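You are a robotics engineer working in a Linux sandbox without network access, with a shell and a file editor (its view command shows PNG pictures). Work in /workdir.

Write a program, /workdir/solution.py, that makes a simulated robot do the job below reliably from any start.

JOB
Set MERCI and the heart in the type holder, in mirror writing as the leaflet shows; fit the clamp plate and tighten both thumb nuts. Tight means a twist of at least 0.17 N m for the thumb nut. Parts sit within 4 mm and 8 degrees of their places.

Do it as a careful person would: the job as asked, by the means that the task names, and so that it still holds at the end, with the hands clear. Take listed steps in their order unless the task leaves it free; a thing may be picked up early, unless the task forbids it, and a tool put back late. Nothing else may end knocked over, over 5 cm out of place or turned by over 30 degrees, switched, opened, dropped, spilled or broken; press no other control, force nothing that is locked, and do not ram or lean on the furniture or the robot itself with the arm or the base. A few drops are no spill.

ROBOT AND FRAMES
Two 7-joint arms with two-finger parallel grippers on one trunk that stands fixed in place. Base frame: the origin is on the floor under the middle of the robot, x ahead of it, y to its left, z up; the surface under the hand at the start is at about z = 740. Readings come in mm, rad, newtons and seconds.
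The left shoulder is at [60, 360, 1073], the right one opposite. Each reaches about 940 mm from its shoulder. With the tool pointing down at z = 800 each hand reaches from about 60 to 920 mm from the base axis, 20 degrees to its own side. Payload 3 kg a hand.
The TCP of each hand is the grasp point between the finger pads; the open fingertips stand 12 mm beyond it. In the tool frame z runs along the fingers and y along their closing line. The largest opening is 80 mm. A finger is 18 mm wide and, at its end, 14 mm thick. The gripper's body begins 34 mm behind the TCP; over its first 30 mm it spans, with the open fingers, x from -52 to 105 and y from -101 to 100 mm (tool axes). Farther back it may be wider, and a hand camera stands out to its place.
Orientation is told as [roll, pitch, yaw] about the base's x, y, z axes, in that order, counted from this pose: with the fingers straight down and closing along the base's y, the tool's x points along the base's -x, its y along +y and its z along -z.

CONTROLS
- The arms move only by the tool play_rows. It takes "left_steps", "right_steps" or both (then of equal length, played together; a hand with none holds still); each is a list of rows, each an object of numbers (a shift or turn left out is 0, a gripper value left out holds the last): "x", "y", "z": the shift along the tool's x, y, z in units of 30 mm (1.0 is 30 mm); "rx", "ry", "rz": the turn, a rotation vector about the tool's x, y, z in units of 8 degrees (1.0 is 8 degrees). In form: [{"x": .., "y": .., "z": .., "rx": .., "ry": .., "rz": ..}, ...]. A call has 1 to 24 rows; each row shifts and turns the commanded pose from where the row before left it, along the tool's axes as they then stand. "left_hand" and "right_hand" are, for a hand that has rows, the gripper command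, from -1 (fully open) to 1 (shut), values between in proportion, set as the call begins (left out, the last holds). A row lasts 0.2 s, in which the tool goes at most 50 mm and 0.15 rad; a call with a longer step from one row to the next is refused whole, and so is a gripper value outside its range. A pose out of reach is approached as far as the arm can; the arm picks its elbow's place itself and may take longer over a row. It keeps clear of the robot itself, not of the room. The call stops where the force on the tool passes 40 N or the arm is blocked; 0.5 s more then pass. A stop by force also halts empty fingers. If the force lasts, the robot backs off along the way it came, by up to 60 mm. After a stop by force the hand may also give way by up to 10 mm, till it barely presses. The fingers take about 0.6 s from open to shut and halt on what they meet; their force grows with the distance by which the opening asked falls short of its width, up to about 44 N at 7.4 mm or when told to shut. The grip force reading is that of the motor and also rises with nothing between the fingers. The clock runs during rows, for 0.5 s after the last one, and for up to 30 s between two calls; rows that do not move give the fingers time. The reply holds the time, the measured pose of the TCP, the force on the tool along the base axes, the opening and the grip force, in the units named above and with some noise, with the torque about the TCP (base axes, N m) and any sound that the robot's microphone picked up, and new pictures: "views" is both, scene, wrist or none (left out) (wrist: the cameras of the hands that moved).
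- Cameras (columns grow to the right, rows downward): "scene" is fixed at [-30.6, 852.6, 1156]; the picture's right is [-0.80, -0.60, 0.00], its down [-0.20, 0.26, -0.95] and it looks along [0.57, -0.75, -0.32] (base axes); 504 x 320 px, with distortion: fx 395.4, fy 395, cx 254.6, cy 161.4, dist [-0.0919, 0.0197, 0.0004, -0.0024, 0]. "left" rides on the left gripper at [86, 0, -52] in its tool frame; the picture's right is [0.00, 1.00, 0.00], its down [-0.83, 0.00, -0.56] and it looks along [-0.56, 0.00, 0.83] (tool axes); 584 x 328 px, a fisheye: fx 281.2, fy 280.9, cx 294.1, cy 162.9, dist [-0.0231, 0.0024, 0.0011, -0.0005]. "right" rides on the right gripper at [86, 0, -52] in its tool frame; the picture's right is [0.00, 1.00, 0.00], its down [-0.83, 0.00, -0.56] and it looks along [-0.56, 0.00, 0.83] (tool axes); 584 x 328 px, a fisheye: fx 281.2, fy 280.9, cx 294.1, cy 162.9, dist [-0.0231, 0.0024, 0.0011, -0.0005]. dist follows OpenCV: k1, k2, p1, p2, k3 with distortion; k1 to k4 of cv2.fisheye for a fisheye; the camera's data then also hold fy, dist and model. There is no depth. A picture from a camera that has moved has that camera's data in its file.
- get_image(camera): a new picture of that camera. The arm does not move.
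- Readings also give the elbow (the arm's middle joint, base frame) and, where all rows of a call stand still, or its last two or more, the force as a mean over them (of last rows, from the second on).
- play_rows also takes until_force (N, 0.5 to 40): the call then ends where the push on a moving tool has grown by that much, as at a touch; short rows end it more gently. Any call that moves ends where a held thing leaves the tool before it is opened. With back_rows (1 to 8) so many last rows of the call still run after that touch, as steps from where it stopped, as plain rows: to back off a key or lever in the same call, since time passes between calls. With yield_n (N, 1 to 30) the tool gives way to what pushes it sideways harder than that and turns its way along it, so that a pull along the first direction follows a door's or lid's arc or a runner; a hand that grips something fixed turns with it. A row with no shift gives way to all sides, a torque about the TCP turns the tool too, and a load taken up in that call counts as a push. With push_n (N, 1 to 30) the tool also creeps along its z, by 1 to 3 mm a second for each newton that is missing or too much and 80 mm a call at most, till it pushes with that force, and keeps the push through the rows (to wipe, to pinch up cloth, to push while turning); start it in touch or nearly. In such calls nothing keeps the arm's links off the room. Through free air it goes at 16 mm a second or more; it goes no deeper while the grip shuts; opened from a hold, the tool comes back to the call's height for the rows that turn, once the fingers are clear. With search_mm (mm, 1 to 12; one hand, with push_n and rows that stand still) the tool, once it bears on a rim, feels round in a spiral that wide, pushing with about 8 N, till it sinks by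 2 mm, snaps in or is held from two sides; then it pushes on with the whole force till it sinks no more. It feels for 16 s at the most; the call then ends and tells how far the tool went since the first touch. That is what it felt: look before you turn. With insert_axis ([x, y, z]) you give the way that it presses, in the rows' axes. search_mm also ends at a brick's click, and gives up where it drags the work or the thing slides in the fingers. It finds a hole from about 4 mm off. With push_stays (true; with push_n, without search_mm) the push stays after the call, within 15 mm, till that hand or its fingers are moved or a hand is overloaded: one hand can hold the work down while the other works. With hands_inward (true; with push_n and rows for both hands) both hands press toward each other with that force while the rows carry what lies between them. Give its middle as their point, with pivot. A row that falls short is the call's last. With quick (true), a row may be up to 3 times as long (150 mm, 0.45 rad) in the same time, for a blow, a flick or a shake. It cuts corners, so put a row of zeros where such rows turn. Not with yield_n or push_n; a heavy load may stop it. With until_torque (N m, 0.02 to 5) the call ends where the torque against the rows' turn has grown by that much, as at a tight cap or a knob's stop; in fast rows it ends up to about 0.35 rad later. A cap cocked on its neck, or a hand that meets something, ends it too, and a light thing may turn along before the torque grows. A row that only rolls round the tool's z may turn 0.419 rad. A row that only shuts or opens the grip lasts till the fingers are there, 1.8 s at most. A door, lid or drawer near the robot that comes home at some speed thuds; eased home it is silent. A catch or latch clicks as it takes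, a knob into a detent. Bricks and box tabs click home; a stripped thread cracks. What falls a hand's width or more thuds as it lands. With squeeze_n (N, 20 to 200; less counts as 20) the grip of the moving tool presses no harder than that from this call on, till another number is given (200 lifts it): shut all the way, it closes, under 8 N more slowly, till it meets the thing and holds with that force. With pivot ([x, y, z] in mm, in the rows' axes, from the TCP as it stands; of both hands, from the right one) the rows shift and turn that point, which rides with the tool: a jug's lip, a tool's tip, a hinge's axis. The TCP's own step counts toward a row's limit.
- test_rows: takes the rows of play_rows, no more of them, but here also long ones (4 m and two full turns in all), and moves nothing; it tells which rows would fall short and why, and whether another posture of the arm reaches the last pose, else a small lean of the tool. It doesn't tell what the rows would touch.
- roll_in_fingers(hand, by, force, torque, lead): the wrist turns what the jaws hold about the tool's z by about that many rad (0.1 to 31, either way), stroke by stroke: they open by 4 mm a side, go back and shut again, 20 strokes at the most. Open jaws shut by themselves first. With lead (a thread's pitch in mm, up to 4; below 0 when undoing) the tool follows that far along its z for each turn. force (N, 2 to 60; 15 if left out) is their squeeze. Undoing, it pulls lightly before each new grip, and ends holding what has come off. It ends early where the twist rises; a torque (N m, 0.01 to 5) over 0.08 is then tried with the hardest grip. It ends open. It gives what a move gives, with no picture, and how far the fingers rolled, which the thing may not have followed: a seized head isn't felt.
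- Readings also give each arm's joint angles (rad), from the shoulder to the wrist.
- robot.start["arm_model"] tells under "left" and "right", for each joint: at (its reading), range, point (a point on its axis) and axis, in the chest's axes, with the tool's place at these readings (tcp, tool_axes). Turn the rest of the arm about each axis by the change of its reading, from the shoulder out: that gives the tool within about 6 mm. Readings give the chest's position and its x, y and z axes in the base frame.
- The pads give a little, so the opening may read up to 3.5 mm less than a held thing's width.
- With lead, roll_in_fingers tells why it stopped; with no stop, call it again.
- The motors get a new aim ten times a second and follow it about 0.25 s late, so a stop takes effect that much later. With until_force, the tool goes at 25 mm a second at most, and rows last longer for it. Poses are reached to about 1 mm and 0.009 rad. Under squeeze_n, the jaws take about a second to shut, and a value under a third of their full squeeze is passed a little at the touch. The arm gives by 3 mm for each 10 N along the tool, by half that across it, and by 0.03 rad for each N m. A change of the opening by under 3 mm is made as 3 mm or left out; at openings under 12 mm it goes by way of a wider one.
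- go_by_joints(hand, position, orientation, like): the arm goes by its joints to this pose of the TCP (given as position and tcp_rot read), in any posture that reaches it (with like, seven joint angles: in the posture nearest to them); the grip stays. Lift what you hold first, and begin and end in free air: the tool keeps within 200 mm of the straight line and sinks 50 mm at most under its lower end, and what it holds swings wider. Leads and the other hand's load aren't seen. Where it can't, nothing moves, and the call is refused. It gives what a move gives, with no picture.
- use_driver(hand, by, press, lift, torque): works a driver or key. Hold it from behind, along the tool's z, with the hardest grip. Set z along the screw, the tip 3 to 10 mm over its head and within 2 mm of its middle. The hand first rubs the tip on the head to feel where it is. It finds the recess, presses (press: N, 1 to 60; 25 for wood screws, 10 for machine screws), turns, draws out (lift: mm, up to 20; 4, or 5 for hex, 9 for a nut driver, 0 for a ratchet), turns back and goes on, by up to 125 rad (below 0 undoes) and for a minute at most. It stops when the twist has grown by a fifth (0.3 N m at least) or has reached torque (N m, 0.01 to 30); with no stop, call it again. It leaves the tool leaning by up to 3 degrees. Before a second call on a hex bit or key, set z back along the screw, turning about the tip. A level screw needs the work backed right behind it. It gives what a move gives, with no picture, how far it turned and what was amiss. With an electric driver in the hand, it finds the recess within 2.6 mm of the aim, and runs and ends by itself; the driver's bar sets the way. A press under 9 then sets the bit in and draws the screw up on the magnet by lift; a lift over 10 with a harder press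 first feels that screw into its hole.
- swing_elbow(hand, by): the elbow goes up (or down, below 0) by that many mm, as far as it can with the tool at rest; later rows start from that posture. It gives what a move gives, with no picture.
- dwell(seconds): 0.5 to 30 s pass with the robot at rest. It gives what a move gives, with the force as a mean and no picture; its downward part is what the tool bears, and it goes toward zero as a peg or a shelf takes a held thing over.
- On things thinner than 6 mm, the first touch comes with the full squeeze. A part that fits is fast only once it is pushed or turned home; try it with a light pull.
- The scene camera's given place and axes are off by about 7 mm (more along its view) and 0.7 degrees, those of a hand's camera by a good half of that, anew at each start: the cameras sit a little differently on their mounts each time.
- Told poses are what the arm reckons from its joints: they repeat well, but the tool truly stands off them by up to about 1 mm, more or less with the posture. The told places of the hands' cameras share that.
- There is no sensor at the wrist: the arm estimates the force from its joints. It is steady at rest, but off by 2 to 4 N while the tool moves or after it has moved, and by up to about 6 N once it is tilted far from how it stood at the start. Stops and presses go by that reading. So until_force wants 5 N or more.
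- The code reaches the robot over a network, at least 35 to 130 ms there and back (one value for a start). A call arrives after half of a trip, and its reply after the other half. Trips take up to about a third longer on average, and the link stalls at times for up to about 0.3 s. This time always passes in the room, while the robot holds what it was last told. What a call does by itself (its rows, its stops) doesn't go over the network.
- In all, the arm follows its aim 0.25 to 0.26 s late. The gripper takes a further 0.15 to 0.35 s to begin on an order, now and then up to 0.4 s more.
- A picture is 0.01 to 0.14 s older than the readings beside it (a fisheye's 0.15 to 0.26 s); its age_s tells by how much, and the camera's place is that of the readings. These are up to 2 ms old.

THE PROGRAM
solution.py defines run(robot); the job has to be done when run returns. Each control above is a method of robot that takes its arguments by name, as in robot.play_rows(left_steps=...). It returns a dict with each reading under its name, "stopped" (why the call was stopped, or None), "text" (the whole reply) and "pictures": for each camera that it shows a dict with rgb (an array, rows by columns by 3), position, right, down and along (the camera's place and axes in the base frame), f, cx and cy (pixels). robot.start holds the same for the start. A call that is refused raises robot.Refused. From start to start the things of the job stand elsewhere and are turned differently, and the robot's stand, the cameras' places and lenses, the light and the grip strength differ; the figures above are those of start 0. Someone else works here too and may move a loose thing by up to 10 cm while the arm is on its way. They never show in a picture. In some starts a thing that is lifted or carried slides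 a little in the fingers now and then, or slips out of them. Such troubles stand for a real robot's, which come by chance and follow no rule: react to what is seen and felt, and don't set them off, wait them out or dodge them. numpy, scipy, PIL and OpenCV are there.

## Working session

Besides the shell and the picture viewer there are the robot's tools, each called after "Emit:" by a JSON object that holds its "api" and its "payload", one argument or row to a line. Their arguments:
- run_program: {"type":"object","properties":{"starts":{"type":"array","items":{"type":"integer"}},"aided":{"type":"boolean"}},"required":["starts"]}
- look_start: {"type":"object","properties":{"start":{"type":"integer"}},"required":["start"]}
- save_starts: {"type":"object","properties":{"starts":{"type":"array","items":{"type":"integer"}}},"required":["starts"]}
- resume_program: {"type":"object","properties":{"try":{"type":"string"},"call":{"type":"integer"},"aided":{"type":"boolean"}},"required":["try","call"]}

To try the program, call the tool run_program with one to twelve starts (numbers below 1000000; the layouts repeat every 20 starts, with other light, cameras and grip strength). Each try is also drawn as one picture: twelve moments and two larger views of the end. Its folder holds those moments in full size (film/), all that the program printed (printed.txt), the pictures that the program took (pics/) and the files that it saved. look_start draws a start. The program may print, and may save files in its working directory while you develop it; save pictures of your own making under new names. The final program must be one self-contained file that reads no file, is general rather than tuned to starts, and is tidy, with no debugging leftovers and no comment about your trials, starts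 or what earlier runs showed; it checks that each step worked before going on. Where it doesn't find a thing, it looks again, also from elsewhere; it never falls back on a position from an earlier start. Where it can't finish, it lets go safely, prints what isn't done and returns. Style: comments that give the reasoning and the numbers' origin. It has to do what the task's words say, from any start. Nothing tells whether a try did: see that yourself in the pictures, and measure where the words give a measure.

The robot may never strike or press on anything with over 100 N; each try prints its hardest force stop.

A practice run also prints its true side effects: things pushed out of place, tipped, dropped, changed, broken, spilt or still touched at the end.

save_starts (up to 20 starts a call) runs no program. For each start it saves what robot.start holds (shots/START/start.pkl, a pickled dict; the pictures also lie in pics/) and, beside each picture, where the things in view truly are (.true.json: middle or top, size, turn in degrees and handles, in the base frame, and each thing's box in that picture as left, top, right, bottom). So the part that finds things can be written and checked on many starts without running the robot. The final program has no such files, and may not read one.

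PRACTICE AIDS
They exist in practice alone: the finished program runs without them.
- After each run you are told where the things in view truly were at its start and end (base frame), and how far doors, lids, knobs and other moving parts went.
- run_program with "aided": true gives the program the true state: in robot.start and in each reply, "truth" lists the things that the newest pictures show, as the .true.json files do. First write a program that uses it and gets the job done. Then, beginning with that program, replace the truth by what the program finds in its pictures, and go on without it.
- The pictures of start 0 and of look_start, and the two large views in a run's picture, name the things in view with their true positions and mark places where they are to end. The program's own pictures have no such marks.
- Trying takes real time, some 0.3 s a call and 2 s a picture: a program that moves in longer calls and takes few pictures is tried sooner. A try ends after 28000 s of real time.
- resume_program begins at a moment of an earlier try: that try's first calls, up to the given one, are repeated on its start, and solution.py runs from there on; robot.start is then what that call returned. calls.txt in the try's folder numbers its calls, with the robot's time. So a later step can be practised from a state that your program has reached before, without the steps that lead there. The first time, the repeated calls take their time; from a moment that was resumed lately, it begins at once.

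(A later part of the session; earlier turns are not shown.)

```bash
cd /workdir && wc -l src/*.py && cat src/50_bench.py
```

```text
   138 src/10_geometry.py
   121 src/20_camera.py
   173 src/25_fit.py
    77 src/30_things.py
   317 src/35_parts.py
   325 src/40_arm.py
   181 src/50_bench.py
   172 src/60_grips.py
   674 src/70_job.py
    62 src/collect.py
   129 src/debug.py
    38 src/ex1.py
    48 src/ex2.py
    13 src/ex3.py
    26 src/ex4.py
    30 src/ex5.py
    19 src/ex6.py
    31 src/ex_common.py
     6 src/tmp_view.py
  2580 total


# ----------------------------------------------------------------------------- the table

BOARD = TABLE + 6                                       # the top of the type board and of the plate's rest

# From the +x end of the slot, every letter's top toward the handle: that is the leaflet's mirror writing.
WORD = ("M", "E", "R", "C", "I", "heart")
SPARES = [kind for kind in WIDTHS if kind not in WORD]
NUTS = ("nut 1", "nut 2")
# A nut slides 4 mm over the stud's tip and then runs down a thread of 1 mm pitch to the plate.
NUT_STARTED, NUT_HOME, PITCH = STUD_TIP - 4, RIM + PLATE_THICKNESS, 1.0


def seats():
    """Where each part is to end in the holder. The letters stand close; the heart has the 3.5 mm that are left over."""
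    places, end = {}, SLOT_LENGTH / 2
    for name in WORD[:-1]:
        places[name] = (end - WIDTHS[name] / 2, 0, SLOT_FLOOR)
        end -= WIDTHS[name]
    places[WORD[-1]] = ((end - SLOT_LENGTH / 2) / 2, 0, SLOT_FLOOR)
    places["plate"] = (0, 0, RIM)
    places.update(zip(NUTS, [(x, 0, NUT_HOME) for x in (STUD_X, -STUD_X)]))
    return {name: frame(place) for name, place in places.items()}


SEATS = seats()


def doubtful(views, points):
    """How many points may lie inside something: they show in the views, but never against the table or over a board."""
    seen, free = np.zeros((2, len(points)), bool)
    for view in views if len(points) else ():
        here, pixels = view.sees(points), view.project(points)
        seen |= here
        table, wood = (sample(view.looks[material], pixels) for material in ("table", "wood"))
        free |= here & (table + wood * (points[:, 2] > BOARD + 0.5) > 0.5)
    return int(np.sum(seen & ~free))


class Bench:
    """What is known of the table and of the things on it."""

    def __init__(self, views):
        self.first_views = views
        self.views = views          # the latest survey
        self.holder = None
        self.ribs = []
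        self.fitted = {}            # the parts in the holder, by the names of their seats
        self.loose = []             # the other parts that have been recognised
        self.spots = []             # places with something of brass that has not been looked at closely
        self.clutter = []           # and those where it was neither a stamp nor a nut
        self.sites = []             # and all those where it was one
        self.bumps = []             # where and how high the fingertips met something on their way down
        points = grid((120, 600), (-500, 500), TABLE)
        self.front = points[0, np.argmax(np.median(chart(views, points, "table"), 0) > 0), 0]
        # The table is 700 mm deep. A wall stands behind it, and reels 60 mm high along its last 130 mm.
        self.fixtures = [Box((self.front + depth, 1500), (-1500, 1500), (0, top))
                         for depth, top in ((-10, TABLE), (555, TABLE + 70), (680, 2000))]
        self.leaflets = []
        for score, pose in match(views, grid((self.front + 250, self.front + 560), (-1150, 1150), TABLE),
                                 LEAFLET_PATTERN, np.arange(-130, -49, 2.5)):
            if score > 0.5 and all(apart(pose, other) > 400 for other in self.leaflets):
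                self.leaflets.append(align([LEAFLET], pose, views, ON_LEVEL)[0])
        self.fixtures += [box for pose in self.leaflets for box in LEAFLET.at(pose, 14)]

    def area(self, z):
        return grid((self.front - 20, self.front + 600), (-800, 800), z)

    @property
    def known(self):
        return [*self.fitted.values(), *self.loose]

    def move_holder(self, pose):
        for part in self.fitted.values():
            part.pose = pose @ inverse(self.holder) @ part.pose
        self.holder = pose

    def parts(self, but=None, grown=0.0):
        return [box for part in self.known if part is not but for box in part.boxes(grown)]

    def levels(self, place):
        """The heights that a stamp or nut may rest on at a place."""
        on_holder = HEAD.at(self.holder).distance(np.r_[place[:2], TABLE + 1]) < 0
        return TABLE + np.array([SLOT_FLOOR, RIM, NUT_HOME]) if on_holder else np.array([TABLE, BOARD])

    def neighbours(self, place, but=None):
        """The boxes of known things that can show right beside a place."""
        boxes = self.parts(but, 0.8) + [box.at(self.holder, 1.0) for box in HANDLE] + [HEAD.at(self.holder)]
        return [box for box in boxes if box.distance(place) < 80]

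    def obstacles(self, but=None, margin=2.0):
        unknown = [Box((-16, 16), (-16, 16), (0, 36), frame((*spot[:2], TABLE))) for spot in self.spots + self.clutter]
        if self.holder is None:
            return self.fixtures
        return self.fixtures + self.ribs + HOLDER.at(self.holder, margin) + self.parts(but, margin) + unknown + [
            # The work places to either side hold things up to 140 mm high, 730 mm or more from the holder.
            Box((0, 1500), y + self.holder[1, 3], (0, TABLE + 160)) for y in np.array([(-2000, -680), (680, 2000)])]

    def fit_holder(self, views, plated, hidden, shift=0):
        """The holder's pose in close views, and the share of its edges that show there."""
        hidden = self.parts(self.fitted.get("plate")) + list(hidden)
        # The plate's edges run right beside the holder's, so both are fitted together.
        plate = PLATE.moved(SEATS["plate"])
        shapes, start = [HOLDER] + plated * [plate], self.holder @ frame((shift, 0, 0))
        # A wide search finds a holder that was pushed aside, but it can be led astray by the edges of a shadow.
        wide = align(shapes, start, views, ON_LEVEL, (12, 8, 5, 3, 2), hidden)
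        narrow = align(shapes, start, views, ON_LEVEL, (4, 3, 2), hidden)
        pose, share = wide if wide[1] > narrow[1] + 0.02 else narrow
        if plated:
            # The plate has some play across the row.
            across = ON_LEVEL * (0.003, 1, 1, 1, 1, 1)
            pose, _ = align([HOLDER], pose, views, across, (3, 2), hidden + plate.at(pose, 0.8))
        return pose, share

    def holder_places(self):
        """Where the holder may be: (score, pose), the likeliest first. It is before the robot, and moves little."""
        points = grid((self.front, self.front + 560), (-420, 420), TABLE + 16)
        places = [(score + 0.2 * (self.holder is not None and apart(pose, self.holder) < 130), pose)
                  for score, pose in match(self.views, points, HOLDER_PATTERN, range(0, 360, 5))]
        return best_of(places, 3)

    def plate_places(self):
        """Where the plate may be, the likeliest first: on its rest, on the table or on top of the stamps."""
        places = []
        for z in (RIB_TOP, 0, SLOT_FLOOR + LETTER_TOP):
            found = match(self.views, self.area(TABLE + z + PLATE_THICKNESS), PLATE_PATTERN, range(0, 180, 5))
            places += [(score, frame((0, 0, z)) @ pose) for score, pose in found[:2]]
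        return [pose for _, pose in best_of(places, 4)]

    def fit_plate(self, views, pose):
        """The plate as it lies in close views of a place, or None. A dropped one may lean or hang on something."""
        neighbours, fits = self.neighbours(pose[:3, 3]), []
        for roll in (0, -40, 40):
            plate = Part("plate", pose @ frame(roll=roll), views)
            plate.refit(views, neighbours)
            plate.refit(views, neighbours, ALL)
            sunk = -HEAD.at(self.holder).distance(apply(plate.pose, PLATE.points)).min()
            if max(sunk, TABLE - plate.bottom) < 4:
                fits.append((plate.likeness - 0.002 * abs(roll), plate))
        for _, plate in best_of(fits, 1):
            flat = Part("plate", rested("plate", plate.pose), views)
            flat.settle((TABLE, BOARD, TABLE + RIB_TOP), neighbours)
            # Its tilt is told to about 2 degrees: it is taken to lean only where that is more or fits clearly better.
            return plate if plate.likeness + 0.04 * tilt_of(plate.pose) > flat.likeness + 0.2 else flat

    def find_spots(self):
        """Forget the parts that the survey no longer shows in their place, and list the other small yellow things."""
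        self.loose = [part for part in self.loose
                      if part.kind == "plate" or chart(self.views, part.centre[None, None], "part")[0, 0] > 0]
        head, known = HEAD.at(self.holder), [box.at(self.holder) for box in HANDLE]
        known += [box for part in self.known if part.kind != "plate" for box in part.boxes()]
        radius = np.linalg.norm(grid((-27, 28), (-27, 28), 0), axis=-1)
        disc, ring = radius < 7, (radius > 20) & (radius < 28)
        kernel = (disc / disc.sum() - ring / ring.sum()).astype(np.float32) / 2
        self.spots, self.clutter = [], []
        # The lower plane cuts whatever lies on the table or on a board, the upper one what lies on the holder.
        for z, reach in ((TABLE + 10, 620), (TABLE + 27, 15)):
            points = self.area(z)
            yellow = chart(self.views, points, "yellow")
            yellow[distance_from(known, points) < 8] = -1
            for at in peaks(cv2.filter2D(yellow, -1, kernel, borderType=cv2.BORDER_REPLICATE), 0.4, 12):
                place = points[at]
                if 0 < head.distance(place) < reach and distance_from(self.fixtures[1:], place) > -4 \
                        and all(np.hypot(*(place - spot)[:2]) > 17 for spot in self.spots):
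                    self.spots.append(place)
        self.spots.sort(key=lambda spot: np.linalg.norm(spot - self.holder[:3, 3]))

    def free_places(self, part):
        """Places on the bare table with room for a part and the hand, some way apart, near the holder first."""
        points = self.area(TABLE)
        things = self.obstacles(part)[1:] + [box for pose in self.leaflets for box in LEAFLET.at(pose, 60)]
        bare = (chart(self.views, points, "table") > 0.3) & (distance_from(things, points + 10 * UP) > 0)
        room = CELL * cv2.distanceTransform(np.pad(bare, 1).astype(np.uint8), cv2.DIST_L2, 5)[1:-1, 1:-1]
        spare = room - (90 if part.kind == "plate" else 42)
        score = np.minimum(spare, 33) - 0.1 * np.linalg.norm(points - self.holder[:3, 3], axis=-1) - 1000 * (spare < 0)
        places = []
        while len(places) < 10 and score.max() > -500:
            places.append(points[np.unravel_index(np.argmax(score), score.shape)])
            score[np.linalg.norm(points - places[-1], axis=-1) < 70] = -1000
        return places
```

```bash
cd /workdir && cat src/70_job.py
```

```text
# ----------------------------------------------------------------------------- the job

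# Waypoints and openings of the left hand, above and in front of the leaflets; the right one mirrors them.
SURVEY = (((410, 400, 1060, 0, 22, 0), 80), ((490, 400, 1070, 0, 0, 0), 20),
          ((490, 130, 1070, 0, 0, 0), 50), ((410, 130, 1060, 0, 22, 0), 30))
SURVEY_SHIFTS = ((0, 0), (-40, 60), (20, -60))
# The stamps stop the open fingers at 42 degrees either way from square to the row.
SWING = 31.0
# Twists in N m. The wrist's estimate is about 0.05 unsure, so the first lies that much above the 0.17 that is
# asked. At about the second the pads slip, which spares the thread.
TIGHT, FIRM = 0.22, 0.34


class Job:
    def __init__(self, robot):
        self.arms = [Arm(robot, "left"), Arm(robot, "right")]
        self.active = None          # the arm that is not parked
        self.bench = None
        self.surveys, self.misses, self.stale = 0, 0, True
        self.carrying = None        # the plan of the part in the hand
        self.failed = []            # the arms and waypoints of picks that went wrong
        self.efforts = {arm: partial(self.effort, arm) for arm in self.arms}
        self.tight = set()
        self.begun = False          # whether anything has been picked up
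        self.homes = {}             # where the spare stamps stood before that

    # -- getting about

    def obstacles(self):
        return self.bench.obstacles() if self.bench else []

    def engage(self, arm):
        """Let one arm work, or none; the other waits at the side."""
        if self.active not in (None, arm):
            self.active.park(self.obstacles())
        self.active = arm

    def effort(self, arm, way):
        """What speaks against an arm's going to a waypoint; a failure there counts against all like it, too."""
        failures = [np.abs(way - failed) for other, failed in self.failed if other is arm]
        repeats = sum(int(off[:3].max() < 60) + int(off.max() < 20) for off in failures)
        return 2 * arm.strain(way) + 0.4 * (arm is not self.active) + abs(way[3] - arm.aim[3]) / 500 + 0.7 * repeats

    def venture(self, arm, path):
        """Follow a path and take a picture. If that fails, the path's end is avoided from then on."""
        self.failed.append((arm, path[-1]))
        view = arm.follow(path, look=True)
        self.failed.pop()
        return view

    def look_at(self, target, distance, earlier=(), toward=None):
        """A picture of a place: from a given side, else 40 degrees off the earlier ones, else from above."""
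        def unfit(side):
            if toward is None and earlier:
                return 15 * sum(max(0, side @ unit(view.origin - target) - 0.77) for view in earlier)
            return 8 * (1 - side @ (UP if toward is None else toward))

        options, yaws, pitches = [], range(-180, 180, 30), (30, 15, 0, -15)
        for arm, yaw, pitch, farther in itertools.product(self.arms, yaws, pitches, (0, 40, 90)):
            pose = arm.viewpoint(target, distance + farther, yaw, pitch)
            options += [(unfit(-(pose @ arm.eye.mount)[:3, 2]) + farther / 60 + 2 * self.effort(arm, way), arm, way)
                        for way in arm.ways_for(pose)]
        obstacles, refusals = self.obstacles(), 0
        for _, arm, way in sorted(options, key=lambda option: option[0]):
            points = arm.points
            if lifted(way, points)[2] == way[2] and arm.clearance([way], obstacles, points) > 0:
                self.engage(arm)
                path = arm.path_to(way, obstacles)
                if path:
                    return self.venture(arm, path)
                refusals += 1
                if refusals == 12:
                    break
        raise OutOfSight("no hand can get a close look at a thing")

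    def close_views(self, target, distance):
        """Two pictures of a place from different sides, or none if it can't be seen."""
        with suppress(OutOfSight):
            view = self.look_at(target, distance + 15)
            return [view, self.look_at(target, distance, [view])]

    # -- finding things

    def survey(self):
        """Eight pictures from high up, from other places each time. The first ones also calibrate the cameras."""
        shift = np.r_[SURVEY_SHIFTS[self.surveys % len(SURVEY_SHIFTS)], 0, 0, 0, 0]
        self.surveys += 1
        self.engage(None)
        views = []
        for arm in self.arms:
            self.engage(arm)
            for way, opening in SURVEY:
                arm.spread(opening)
                views.append(arm.go(arm.mirrored(way + shift), self.obstacles(), look=True))
            arm.calibrated = arm.calibrated or calibrate(arm.eye, views[-len(SURVEY):]) > 0.85
            if not arm.calibrated:
                raise Trouble(f"the {arm.side} camera does not show the finger pads clearly")
        return views

    def take_stock(self):
        views = self.survey()
        self.bench = self.bench or Bench(views)
        self.bench.views = views
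        keep("survey", None, views, None)
        self.find_holder()
        # A thing whose kind is in doubt, or turns up too often, is looked at anew.
        self.bench.loose = [part for part in self.bench.loose
                            if part.hidden or part.named and len(self.having(part.kind)) <= 1 + (part.kind == "nut")]
        self.bench.find_spots()
        if not self.having("plate"):
            self.find_plate()
        self.check_known()
        self.examine_spots()
        self.stale = False

    def having(self, kind):
        return [part for part in self.bench.known if part.kind == kind and (part.named or part not in self.bench.loose)]

    def locate_holder(self, views, hidden=()):
        """Correct the holder's pose, which a push of 4 N shifts."""
        bench = self.bench
        pose, share = bench.fit_holder(views, "plate" in bench.fitted, hidden)
        log("holder", share, step_between(bench.holder, pose) * K)
        keep("holder", None, views, pose)
        if share < 0.4:
            raise Trouble("the holder is not where it was")
        bench.move_holder(pose)

    def find_holder(self):
        """Find the holder, and see how far the work in it has come."""
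        bench = self.bench
        for score, pose in bench.holder_places():
            bench.move_holder(pose)
            views = self.close_views(apply(pose, (0, 0, RIM)), 175)
            if not views:
                continue
            # Whatever is in it, the outer edges are there. Only the short ones show a shift along the slot.
            fits = [bench.fit_holder(views, plated, [ROW.at(pose)], shift)
                    for plated in (False, True) for shift in (0, -8, 8)]
            pose, share = max(fits, key=lambda fit: fit[1])
            log("find holder", share, score, pose[:3, 3], yaw_of(pose))
            keep("holder", None, views, pose)
            # The holder scores 0.65 or more from afar and 0.5 or more from near; other things reach 0.6 and 0.4.
            if share > 0.35 and score + share > 1.1:
                bench.move_holder(pose)
                bench.fitted = {}
                for name in SEATS:
                    if not self.in_place(name, views) and "plate" not in bench.fitted:
                        break
                return
        raise Trouble("the holder was not found")

    def find_plate(self):
        bench = self.bench
        for pose in bench.plate_places():
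            views = self.close_views(apply(pose, PLATE.middle), 185)
            plate = bench.fit_plate(views, pose) if views else None
            log("plate", plate and plate.likeness, pose[:3, 3], plate and plate.centre, plate and tilt_of(plate.pose))
            keep("plate", plate or Part("plate", pose), views, pose, bench.neighbours(pose[:3, 3]))
            if plate and plate.likeness > 0.6:
                bench.loose.append(plate)
                if tilt_of(plate.pose) < 0.1 and abs(plate.bottom - TABLE - RIB_TOP) < 1:
                    bench.ribs = bench.ribs or [RIBS.at(plate.pose)]
                if distance_from(plate.boxes(), ROW.at(bench.holder).surface(5)).min() < 5:
                    self.stage(plate)       # it has fallen onto the row, and hides what is there
                return
        raise Trouble("the clamp plate was not found")

    def check_known(self):
        """Look whether things still stand as they did: those that something new may have hit, or after misses all."""
        bench = self.bench
        for part in [part for part in bench.loose if part.kind != "plate"]:
            if self.misses > 1 or any(np.linalg.norm(spot - part.centre) < 60 for spot in bench.spots):
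                with suppress(OutOfSight):
                    now = Part(part.kind, part.pose)
                    if not now.refit([self.look_at(part.centre, 150)], bench.neighbours(part.centre, part)) \
                            or apart(now.pose, part.pose) > 3:
                        bench.loose.remove(part)
                        bench.spots.append(part.centre)
                    log("neighbour", part.kind, part in bench.loose, now.likeness, now.marked, now.edges, now.centre - part.centre)

    def examine_spots(self):
        """Look at the spots on the work place, which reaches about 450 mm from the holder, and farther if need be."""
        bench = self.bench

        def complete():
            unread = sum(part.hidden for part in bench.loose)
            return sum(not self.having(kind) for kind in WORD) <= unread and len(self.having("nut")) >= 2

        def worth_a_look(spot):
            if np.linalg.norm(spot - bench.holder[:3, 3]) < 450 \
                    or any(np.linalg.norm(spot - site) < 30 for site in bench.sites):
                return True
            # A part that was dropped is not among the other things that have lain farther off from the first.
            old = self.begun and self.misses < 3 and chart(bench.first_views, spot[None, None], "yellow")[0, 0] > 0
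            return not complete() and not old

        while (spot := next(filter(worth_a_look, bench.spots), None)) is not None:
            self.examine(spot)
        for part in list(bench.loose) if self.misses else ():
            if not complete() and part.kind != "plate":
                self.examine(part.centre)       # what lies right against it makes no spot of its own
        if not complete():
            self.miss("not all stamps and nuts were found")
        for kind in SPARES:
            for part in self.having(kind):
                if tilt_of(part.pose) < 1 and not self.begun:
                    self.homes[kind] = part.pose

    def miss(self, what):
        """Give up for now; the next search will be more thorough."""
        self.misses += 1
        raise Trouble(what)

    def identify(self, spot):
        """The stamp or nut that is most like what lies at a spot, and whether it fits well enough."""
        views, neighbours = self.close_views(spot, 135), self.bench.neighbours(spot)
        if not views:
            return None, False

        def best_near(place, offset=0):
            part = recognise(views, meeting_point(views, place, neighbours) + offset, neighbours)
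            return part, part.settle(self.bench.levels(part.centre), neighbours)

        part, found = best_near(spot)
        plain = found and part.named and tilt_of(part.pose) < 1
        # A thing that leans or fits badly gets two more looks, one that lies gets them at both its ends.
        if not plain and part.likeness > 0.5 and part.centre[2] > TABLE and (part.edges > 0.35 or self.misses):
            axis = part.pose[:3, 2]
            with suppress(OutOfSight):
                for toward in (axis, -axis) if abs(axis[2]) < 0.7 else (None, None):
                    views.append(self.look_at(part.centre, 135, views, toward))
            part, found = best_near(part.centre)
            # Two things that lie close together make one blot, whose middle is that of neither.
            for offset in circle(12, 0)[1::3] if self.misses else ():
                if not found:
                    part, found = best_near(spot, offset)
        log("examine", spot, part.kind, found, part.likeness, part.marked, part.edges, part.centre, yaw_of(part.pose), tilt_of(part.pose))
        keep("examine", part, views, frame(spot), neighbours)
        return part, found

    def examine(self, spot):
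        bench = self.bench
        part, found = self.identify(spot)
        if found:
            bench.loose.append(part)
            bench.sites.append(part.centre)
            bench.spots = [other for other in bench.spots if distance_from(part.boxes(), other) > 6]
        else:
            bench.spots = [other for other in bench.spots if other is not spot]
            if part is None or part.likeness > 0.3:
                bench.clutter.append(spot)

    def in_place(self, name, views):
        """Whether the views show a part at its seat in the holder. If so, it counts as fitted from now on."""
        bench = self.bench
        bench.fitted.pop(name, None)
        seat = bench.holder @ SEATS[name]
        part = Part(name.split()[0], seat, views)
        if name in WORD:
            # In the row only the faces show clearly.
            patches = [Patch(view, part.centre, ()) for view in views]
            score = partial(marking_match, enough=0.2)
            fits = [climb(score, name, seat @ frame((x, 0, 0)), patches, (0.8, 0.4, 0.2), SLIDING)
                    for x in (0, -2, -6, -9)]
            part.marked, _, part.pose = best_of(fits, 1)[0]
            # Right beside the bright steel a letter matches less well, down to 0.6; in a single view it is known.
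            clear = part.named or len(views) == 1 and part.marked > 0.45
        else:
            heights = (0,) if name == "plate" else np.arange(0, NUT_STARTED - NUT_HOME + 1, 2)
            leeway = ON_LEVEL if name == "plate" else np.array([0.3, 0.3, 2, 1e-3, 1e-3, 1e-3])
            part.pose, share = max((align([part.shape], seat @ frame((0, 0, z)), views, leeway, (3, 2), bench.parts())
                                    for z in heights), key=lambda fit: fit[1])
            part.likeness = share
            top = apply(part.pose, circle(7.5, NUT_HEIGHT))
            clear = share > 0.6 if name == "plate" else share > 0.4 and chart(views, top[None], "yellow").mean() > 0.4
        off = step_between(seat, part.pose)
        log("in place", name, part.likeness, part.marked, off * K)
        keep("place", part, views, seat)
        if clear and np.hypot(*off[:2]) < 3.5 and abs(off[5]) < 0.1:
            bench.fitted[name] = part
        elif name in WORD and part.named and abs(off[1]) < 2 and abs(off[5]) < 0.1:
            # It has dropped into the slot short of its seat, and is to be taken from there.
            bench.loose = [other for other in bench.loose if other.kind != name] + [part]
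        return name in bench.fitted

    # -- moving things

< truncated lines 291-380 >
...n) for place in places for yaw in range(0, 360, 30)]

        if part.named and kind in self.homes:
            yield [self.homes[kind]]
        # Let go at a slant, a thing rocks upright; the narrowest stamp would fall over at 20 degrees, a nut at 65.
        slant = 35 if kind == "nut" else 10
        slants = [frame(**{axis: angle}) for angle in (slant, -slant) for axis in ("pitch", "roll")]
        if kind == "plate":
            slants = [frame(roll=angle) for angle in BAR_ROLLS[1:]]
        upright = [poses(turn) for turn in [frame()] + slants]
        yield from upright
        # A stamp lies on its side and a nut on its rim; that also rocks back from up to 24 degrees.
        sideways = [frame(pitch=90) @ frame(yaw=spin) for spin in range(0, 360, 90)]
        for turn in {"plate": [], "nut": [frame(pitch=angle) for angle in (90, 100)]}.get(kind, sideways):
            if best_plan(bench, part, poses(turn), self.efforts, cramped=cramped):
                # A stamp can't be stood up from behind: its face has to point roughly at the robot or sideways.
                yield [pose for pose in poses(turn)[:60] if pose[0, 2] < 0.6
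                       and any(best_plan(bench, Part(kind, pose), goals, self.efforts) for goals in upright)]

    def stage(self, part):
        """Move a part that can't go straight into the holder to a free place."""
        for cramped, goals in ((cramped, goals) for cramped in (False, True) for goals in self.stagings(part, cramped)):
            plan, view = self.plan(part, goals, cramped=cramped)
            if plan:
                break
        else:
            self.bench.loose.remove(part)
            self.miss(f"no hand can take the {part.kind}")
        self.pick_up(plan, view)
        arm = plan.arm
        self.check_hold(arm.go(lifted(plan.place, arm.points, 2), self.obstacles(), look=True))
        place = waypoint(plan.goal @ plan.grip, plan.place[3])
        arm.move([raised(place, 12)], 10.0)
        if arm.press(raised(place, -1.5)) > 5:
            raise Trouble(f"something is in the way where the {part.kind} was to go")
        self.release()
        arm.rise()
        self.failed.pop()
        if part.kind == "plate":
            raise Trouble("the plate had to be moved")
        self.bench.spots.insert(0, Part(part.kind, plan.goal).centre)
        self.examine_spots()

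    def fetch(self, kind, seats):
        """Pick a part up in a grip that suits one of its seats in the holder, and tell which seat."""
        bench = self.bench
        for part in list(bench.loose):
            if part.kind != kind and HEAD.at(bench.holder).distance(part.centre) < 16 and part.bottom > BOARD + 3:
                self.stage(part)        # it has fallen into the holder or onto it
        for _ in range(5):
            parts = sorted((part for part in self.having(kind) if part in bench.loose), key=lambda part: -part.marked)
            for part in parts:
                plan, view = self.plan(part, [bench.holder @ seat for seat in seats], fine=True)
                if plan:
                    self.pick_up(plan, view)
                    return inverse(bench.holder) @ plan.goal
            if not parts and kind in WIDTHS:
                parts = sorted((part for part in bench.loose if part.hidden),
                               key=lambda part: abs(WIDTHS[part.kind] - WIDTHS[kind]))
            if not parts:
                self.miss(f"the {kind} was not found")
            self.stage(parts[0])
        raise Trouble(f"the {kind} could not be brought into a good grip")

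    def insert(self, seat, entries):
        """Bring the part in the hand down into a seat in the holder.

        Its way leads through narrow places; each is given by its height over the seat and by how far along
        the slot the part is best off the seat there. Where it sticks, the robot presses a little
        harder, and only then feels for the way in, since that can drag the holder along.
        """
        plan, bench = self.carrying, self.bench
        arm = plan.arm

        def way(height, along=0.0):
            return waypoint(bench.holder @ frame((along, 0, height)) @ seat @ plan.grip, plan.place[3])

        # The plate or a nut would hide an end of the holder, so with them the camera looks from beside the row.
        above = lifted(way(0, entries[0][1]), arm.points, 8)
        asides = {"plate": (-50, 50, 0), "nut": (-30, 30, 0)}.get(plan.part.kind, (0,))
        goals = [above + np.r_[bench.holder[:3, 1] * aside, 0, 0, 0] for aside in asides]
        path = next(filter(None, (arm.path_to(goal, self.obstacles(), [above]) for goal in goals)), None)
        if path is None:
            raise Trouble(f"the {arm.side} arm has no free way")
        view = arm.follow(path, look=True)
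        self.check_hold(view)
        self.locate_holder([view], plan.part.boxes(1.0))
        over = way(entries[0][0] + 4, entries[0][1])
        arm.move([np.r_[over[:2], arm.aim[2], over[3:]], over], 10.0)
        for (height, along), (deeper, _) in zip(entries, entries[1:] + [(-3.5, 0)]):
            arm.move([np.r_[way(0, along)[:2], arm.aim[2], way(0)[3:]]])
            for force, feeling in ((6, False), (10, False), (6, True)):
                if feeling:
                    arm.play([{}] * 3, push_n=9, search_mm=3)
                    log("search", arm.reply["stopped"], arm.reply["text"].split("\n")[-3:-2])
                    arm.aim = arm.where
                arm.press(np.r_[arm.aim[:2], way(deeper + 2)[2], arm.aim[3:]], 1.5, force)
                short = arm.where[2] - way(max(0, deeper + 2))[2]
                log("press", plan.part.kind, force, height, short, (inverse(bench.holder @ seat) @ arm.pose @ inverse(plan.grip))[:3, 3], arm.reading("ft_force"))
                if short < 2:
                    break
            else:
                raise Trouble(f"the {plan.part.kind} did not go in")

    def leave(self, name):
        """Let go of the part in its seat, and see that it is there."""
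        plan, bench = self.carrying, self.bench
        arm, part = plan.arm, plan.part
        # Feeling its way in, the part may have dragged the holder along.
        dragged = np.r_[(arm.pose @ inverse(plan.grip) - bench.holder @ SEATS[name])[:2, 3], 0]
        self.release()
        view = arm.rise(25, look=True)
        bench.move_holder(frame(dragged) @ bench.holder)
        if name == "plate":
            bench.fitted[name] = part
        self.locate_holder([view], [] if name == "plate" else part.shape.at(bench.holder @ SEATS[name], 1.0))
        if not self.in_place(name, [view]):
            raise Trouble(f"the {part.kind} does not sit right")
        self.failed.pop()

    # -- the steps

    def set_stamp(self, name):
        """Each stamp goes in 6 mm off the one before and is slid up to it; the last one takes the gap that is left."""
        last = name == WORD[-1]
        entry = frame((0 if last else -6, 0, 0)) @ SEATS[name]
        self.fetch(name, [entry])
        self.insert(entry, [(LETTER_TOP, -2.5 * last), (RIM - SLOT_FLOOR, 0)])
        arm = self.carrying.arm
        if not last:
            reached = (inverse(self.bench.holder @ SEATS[name]) @ arm.pose @ inverse(self.carrying.grip))[0, 3]
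            arm.move([raised(arm.where, 0.5)])
            # A millimetre too far only shifts the holder, and makes sure that the row is closed.
            arm.press(arm.aim + np.r_[self.bench.holder[:3, 0] * (1.2 - reached), 0, 0, 0], 1.0)
        self.leave(name)

    def fit_plate(self, name):
        """The window passes over the letters, which are packed toward +x, before the holes meet the studs."""
        seat = self.fetch(name, [SEATS[name] @ frame(yaw=yaw) for yaw in (0, 180)])
        self.insert(seat, [(SLOT_FLOOR + LETTER_TOP - RIM, 0.7), (STUD_TIP - RIM, 0)])
        self.leave(name)

    def start_nut(self, name):
        seat = self.fetch("nut", [SEATS[name] @ frame((0, 0, NUT_STARTED - NUT_HOME), flip + yaw)
                                  for yaw in (0, 20, -20) for flip in (0, 180)])
        self.insert(seat, [(STUD_TIP - NUT_STARTED, 0)])
        self.leave(name)
        self.tight.discard(name)
        nut = self.bench.fitted[name]
        if nut.bottom < TABLE + NUT_HOME + 2.5:
            # It has slid right over the thread, so it is upside down after all.
            nut.pose = nut.pose @ NUT_FLIP
            self.bench.loose.append(self.bench.fitted.pop(name))
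            self.stage(nut)

    def straddle(self, name):
        """Bring open fingers down round a nut on its stud, square to the row. Returns the arm and that waypoint."""
        bench = self.bench
        points = hand_points(2 * NUT_RADIUS + PLAY)

        def pose(flip):
            return bench.holder @ SEATS[name] @ frame((0, 0, FINGERTIP + 2.5), flip) @ FINGERS_DOWN

        options = [(sum(self.effort(arm, turned(way, by)) for by in (-SWING, SWING)), arm, flip, way)
                   for arm in self.arms for flip in (0, 180) for way in arm.ways_for(pose(flip))]
        for cost, arm, flip, way in sorted(options, key=lambda option: option[0]):
            sweep = [turned(way, by) for by in np.linspace(-SWING, SWING, 5)]
            if cost == np.inf or arm.clearance(sweep, bench.obstacles(bench.fitted[name], 0.0), points) < 0:
                continue
            self.engage(arm)
            arm.spread(2 * NUT_RADIUS + PLAY)
            path = arm.path_to(raised(way, 35), self.obstacles(), sweep)
            if path:
                self.nut_height(name, self.venture(arm, path))
                way = waypoint(pose(flip), way[3])
                arm.move([raised(way, 30)])
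                if arm.press(way, 3.0, 8.0) > 2:
                    self.failed.append((arm, turned(way, SWING)))
                    raise Trouble("the fingers met something on their way to a nut")
                return arm, way
        raise Trouble("no hand can turn a nut there")

    def nut_height(self, name, view):
        """See that a nut is on its stud, and tell how far above the plate."""
        self.locate_holder([view])
        if not self.in_place(name, [view]):
            raise Trouble("a nut is not on its stud")
        return self.bench.fitted[name].bottom - TABLE - NUT_HOME

    def stroke(self, arm, way, torque):
        """Turn a straddled nut clockwise as far as the row of stamps allows, and tell whether a torque was reached."""
        arm.move([turned(way, SWING)])
        stopped = arm.call("roll_in_fingers", hand=arm.side, by=np.radians(2 * SWING),
                           force=30, torque=torque, lead=PITCH)
        log("roll", torque, bool(stopped), arm.where - way, nut_yaw(arm, way, stopped or torque == FIRM))
        arm.aim, arm.opening = arm.where, None
        arm.spread(2 * NUT_RADIUS + PLAY)
        if stopped and "torque asked for" not in stopped:
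            raise Trouble(f"turning a nut ended early ({stopped})")
        return bool(stopped)

    def tighten(self, name):
        """Turn a nut, stroke by stroke, till it is down on the plate and withstands the torque."""
        # The 6 mm of thread take about 38 strokes.
        for _ in range(4):
            arm, way = self.straddle(name)
            tight = any(self.stroke(arm, way, TIGHT) for _ in range(15))
            if tight:
                # A single reading may be a peak. Harder strokes give a margin, and two last ones are the test.
                for _ in range(5):
                    self.stroke(arm, way, FIRM)
                tight = all(self.stroke(arm, way, TIGHT) for _ in range(2))
            arm.move([way])
            height = self.nut_height(name, arm.move([raised(way, 35)], 15.0, look=True))
            if tight and height < 2.5:
                self.tight.add(name)
                return
        raise Trouble("a nut did not become tight")

    # -- the whole

    def let_go(self):
        """After trouble: put what the hand still holds back where it came from, and clear the table."""
        arm, plan = self.active, self.carrying
        if plan and arm.gap > 5:
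            with suppress(Stalled):
                arm.rise(10)
            arm.go(lifted(plan.pick, arm.points, 2), self.obstacles())
            arm.press(raised(plan.pick, -1), 2.0)
        if plan:
            self.release()
        elif arm and arm.opening == 0:
            arm.spread(arm.gap + PLAY, squeeze_n=200)
        if arm:
            with suppress(Stalled):
                arm.rise(10)

    def strays(self):
        """The spare stamps that a falling part has knocked over or aside; one that hides its face may be among them."""
        unread = [part for part in self.bench.loose if part.hidden] if self.homes else []
        return [part for kind, home in self.homes.items() for part in self.having(kind) or unread
                if apart(part.pose, home) > 30 or turn_between(part.pose, home) > 20]

    def remaining(self):
        """The steps that are still to do, in their order: (what, method, the part or its name)."""
        fitted = self.bench.fitted if self.bench else {}
        steps = [(f"set the stamp {name}", self.set_stamp, name) for name in WORD]
        steps += [("fit the clamp plate", self.fit_plate, "plate")]
        steps += [(f"put thumb {name} on its stud", self.start_nut, name) for name in NUTS]
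        steps = [step for step in steps if step[2] not in fitted]
        steps += [(f"tighten thumb {name}", self.tighten, name)
                  for name in NUTS if name not in self.tight or name not in fitted]
        return steps + [("put a spare stamp back", self.stage, part) for part in self.strays()]

    def work(self):
        # The hands start somewhere over the table: first up, above the leaflets, then aside.
        for arm in self.arms:
            arm.move([np.r_[arm.aim[:2], PARKED[2], arm.aim[3:]]])
            arm.park([])
        attempts = Counter()
        while self.remaining():
            what, step, name = self.remaining()[0]
            if attempts[what] == 10:
                return
            try:
                if self.stale:
                    self.let_go()
                    self.take_stock()
                    continue
                log("STEP", what)
                step(name)
            except FAULTS as trouble:
                print(f"Trying to {what}: {trouble}.")
                self.stale = True
            attempts[what] += 1

    def finish(self):
        """Leave the hands empty and at the sides."""
        for _ in range(3):
            try:
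                self.let_go()
                return self.engage(None)
            except FAULTS as trouble:
                print(f"Clearing the hands: {trouble}.")


def run(robot):
    job = Job(robot)
    try:
        job.work()
    except FAULTS as trouble:
        print(f"Giving up: {trouble}.")
    job.finish()
    left = [step[0] for step in job.remaining()]
    print("Not done: " + "; ".join(left) + "." if left else "Done: the type is set and clamped.")
```

```bash
cd /workdir && sed -n 288,382p src/70_job.py
```

```text
    # -- moving things

    def plan(self, part, goals, **manner):
        """A plan that the robot agrees to, with the arm brought over the part, and the view from there."""
        for _ in range(8):
            plan = best_plan(self.bench, part, goals, self.efforts, **manner)
            if plan is None:
                break
            arm, points = plan.arm, hand_points(plan.opening)
            log("plan", part.kind, manner, arm.side, plan.pick, plan.place, plan.grip[:3, 3])
            self.engage(arm)
            arm.spread(plan.opening)
            start, end = approach(plan.pick, points), approach(plan.place, points)
            across = next(arm.route(start, end, self.obstacles(), points), None)
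            path = across and arm.path_to(start, self.obstacles(), [plan.pick, start] + across + [plan.place])
            if path:
                return plan, self.venture(arm, path)
            self.failed += 2 * [(arm, plan.pick)]
        return None, None

    def pick_up(self, plan, view):
        """Take a part after a last look at it, since it may have been moved meanwhile."""
        arm, part, bench = plan.arm, plan.part, self.bench
        bench.loose.remove(part)
        part.pose = plan.pose
        # A flat view tells distance badly, so then the earlier ones help.
        views = [view] + (part.views if plan.pick[4] < -10 else [])
        free = (1, 1, 0, 0, 0, 0) if part.kind == "nut" else SLIDING
        found = part.refit(views, bench.neighbours(part.centre), free)
        log("last look", part.kind, found, part.likeness, part.marked, part.edges, step_between(plan.pose, part.pose) * K)
        keep("last", part, views, plan.pose)
        if not found or apart(part.pose, plan.pose) > 4:
            raise Trouble(f"the {part.kind} is not where it was")
        self.failed.append((arm, plan.pick))
        plan.pick = waypoint(part.pose @ plan.grip, plan.pick[3])
        arm.move([approach(plan.pick, arm.points)])
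        # The wandering force estimate alone can end a press, so it takes two stops to tell of a touch.
        if all(arm.press(plan.pick, 3.0, 8.0) > 2.5 for _ in range(2)):
            log("bump", arm.where - plan.pick, arm.reading("ft_force"))
            bench.bumps.append(np.r_[plan.pick[:2], apply(arm.pose, arm.points)[:, 2].min()])
            raise Trouble(f"the fingers met something on their way to the {part.kind}")
        arm.spread(0, squeeze_n=200)
        log("grip", arm.gap, plan.width, arm.where - plan.pick)
        if part.hidden and plan.width == WIDTHS[part.kind]:
            # The fingers tell its width better than its outline did; the pads give by half a millimetre.
            part.kind = min(WIDTHS, key=lambda kind: abs(WIDTHS[kind] - 0.5 - arm.gap))
            plan.width = WIDTHS[part.kind]
        if abs(arm.gap - plan.width) > 2.5:
            arm.spread(plan.opening)
            raise Trouble(f"the fingers did not get the {part.kind}")
        # The pads centre and square the part; along them it stays where it was.
        off = (inverse(plan.grip) @ inverse(part.pose) @ arm.pose)[:3, 3]
        plan.grip = plan.grip @ frame(off * (1, 0, 1))
        arm.load = part.shape.at(inverse(plan.grip))
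        self.carrying, self.begun = plan, True
        arm.move([approach(plan.pick, arm.points)], 15.0)
        self.check_hold(arm.rise(2, look=True))

    def check_hold(self, view):
        """Measure how the part sits in the fingers."""
        plan = self.carrying
        arm, part = plan.arm, plan.part
        # Brass mirrors what is near, so edges tell more than colours.
        shape = part.shape.moved(inverse(plan.grip))
        if part.kind == "plate":
            # It is long enough to show its depth and tilt in one view.
            leeways = [np.array([1.5, 0.3, 1.5, 1e-3, 0.05, 0.02])] * 3
        else:
            # A small part is a little off along the pads, or has slid down them: one view can't tell both at once.
            leeways = [np.array([x, 0.3, z, 1e-3, 1e-3, 1e-3]) for x, z in ((1.5, 0.1), (0.2, 1.5), (0.2, 1.5))]
        fits = [align([shape], arm.pose @ frame((0, 0, z)), [view], leeway) for z, leeway in zip((0, 2, 4), leeways)]
        pose, share = max(fits, key=lambda fit: fit[1] + 0.15 * (fit is fits[0]))
        part.pose = pose @ inverse(plan.grip)
        log("hold", part.kind, share, step_between(arm.pose, pose) * K, arm.gap)
        keep("hold", part, [view], arm.pose @ inverse(plan.grip))
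        if share < 0.4 or abs(arm.gap - plan.width) > 2.5 or np.linalg.norm(step_between(arm.pose, pose)[:3]) > 4.5:
            raise Trouble(f"the {part.kind} has slid in the fingers")
        plan.grip = inverse(part.pose) @ arm.pose
        arm.load = part.shape.at(inverse(plan.grip))

    def release(self):
        plan, self.carrying = self.carrying, None
        plan.arm.load = []
        plan.arm.spread(plan.opening)

    def stagings(self, part, cramped):
        """Lists of poses on the free table for a part: upright, else lying where it can be stood up next."""
        bench, kind = self.bench, part.kind
        places = bench.free_places(part)

        def poses(turn):
            return [frame(place, yaw) @ resting(kind, turn) for place in places for yaw in range(0, 360, 30)]

        if part.named and kind in self.homes:
```

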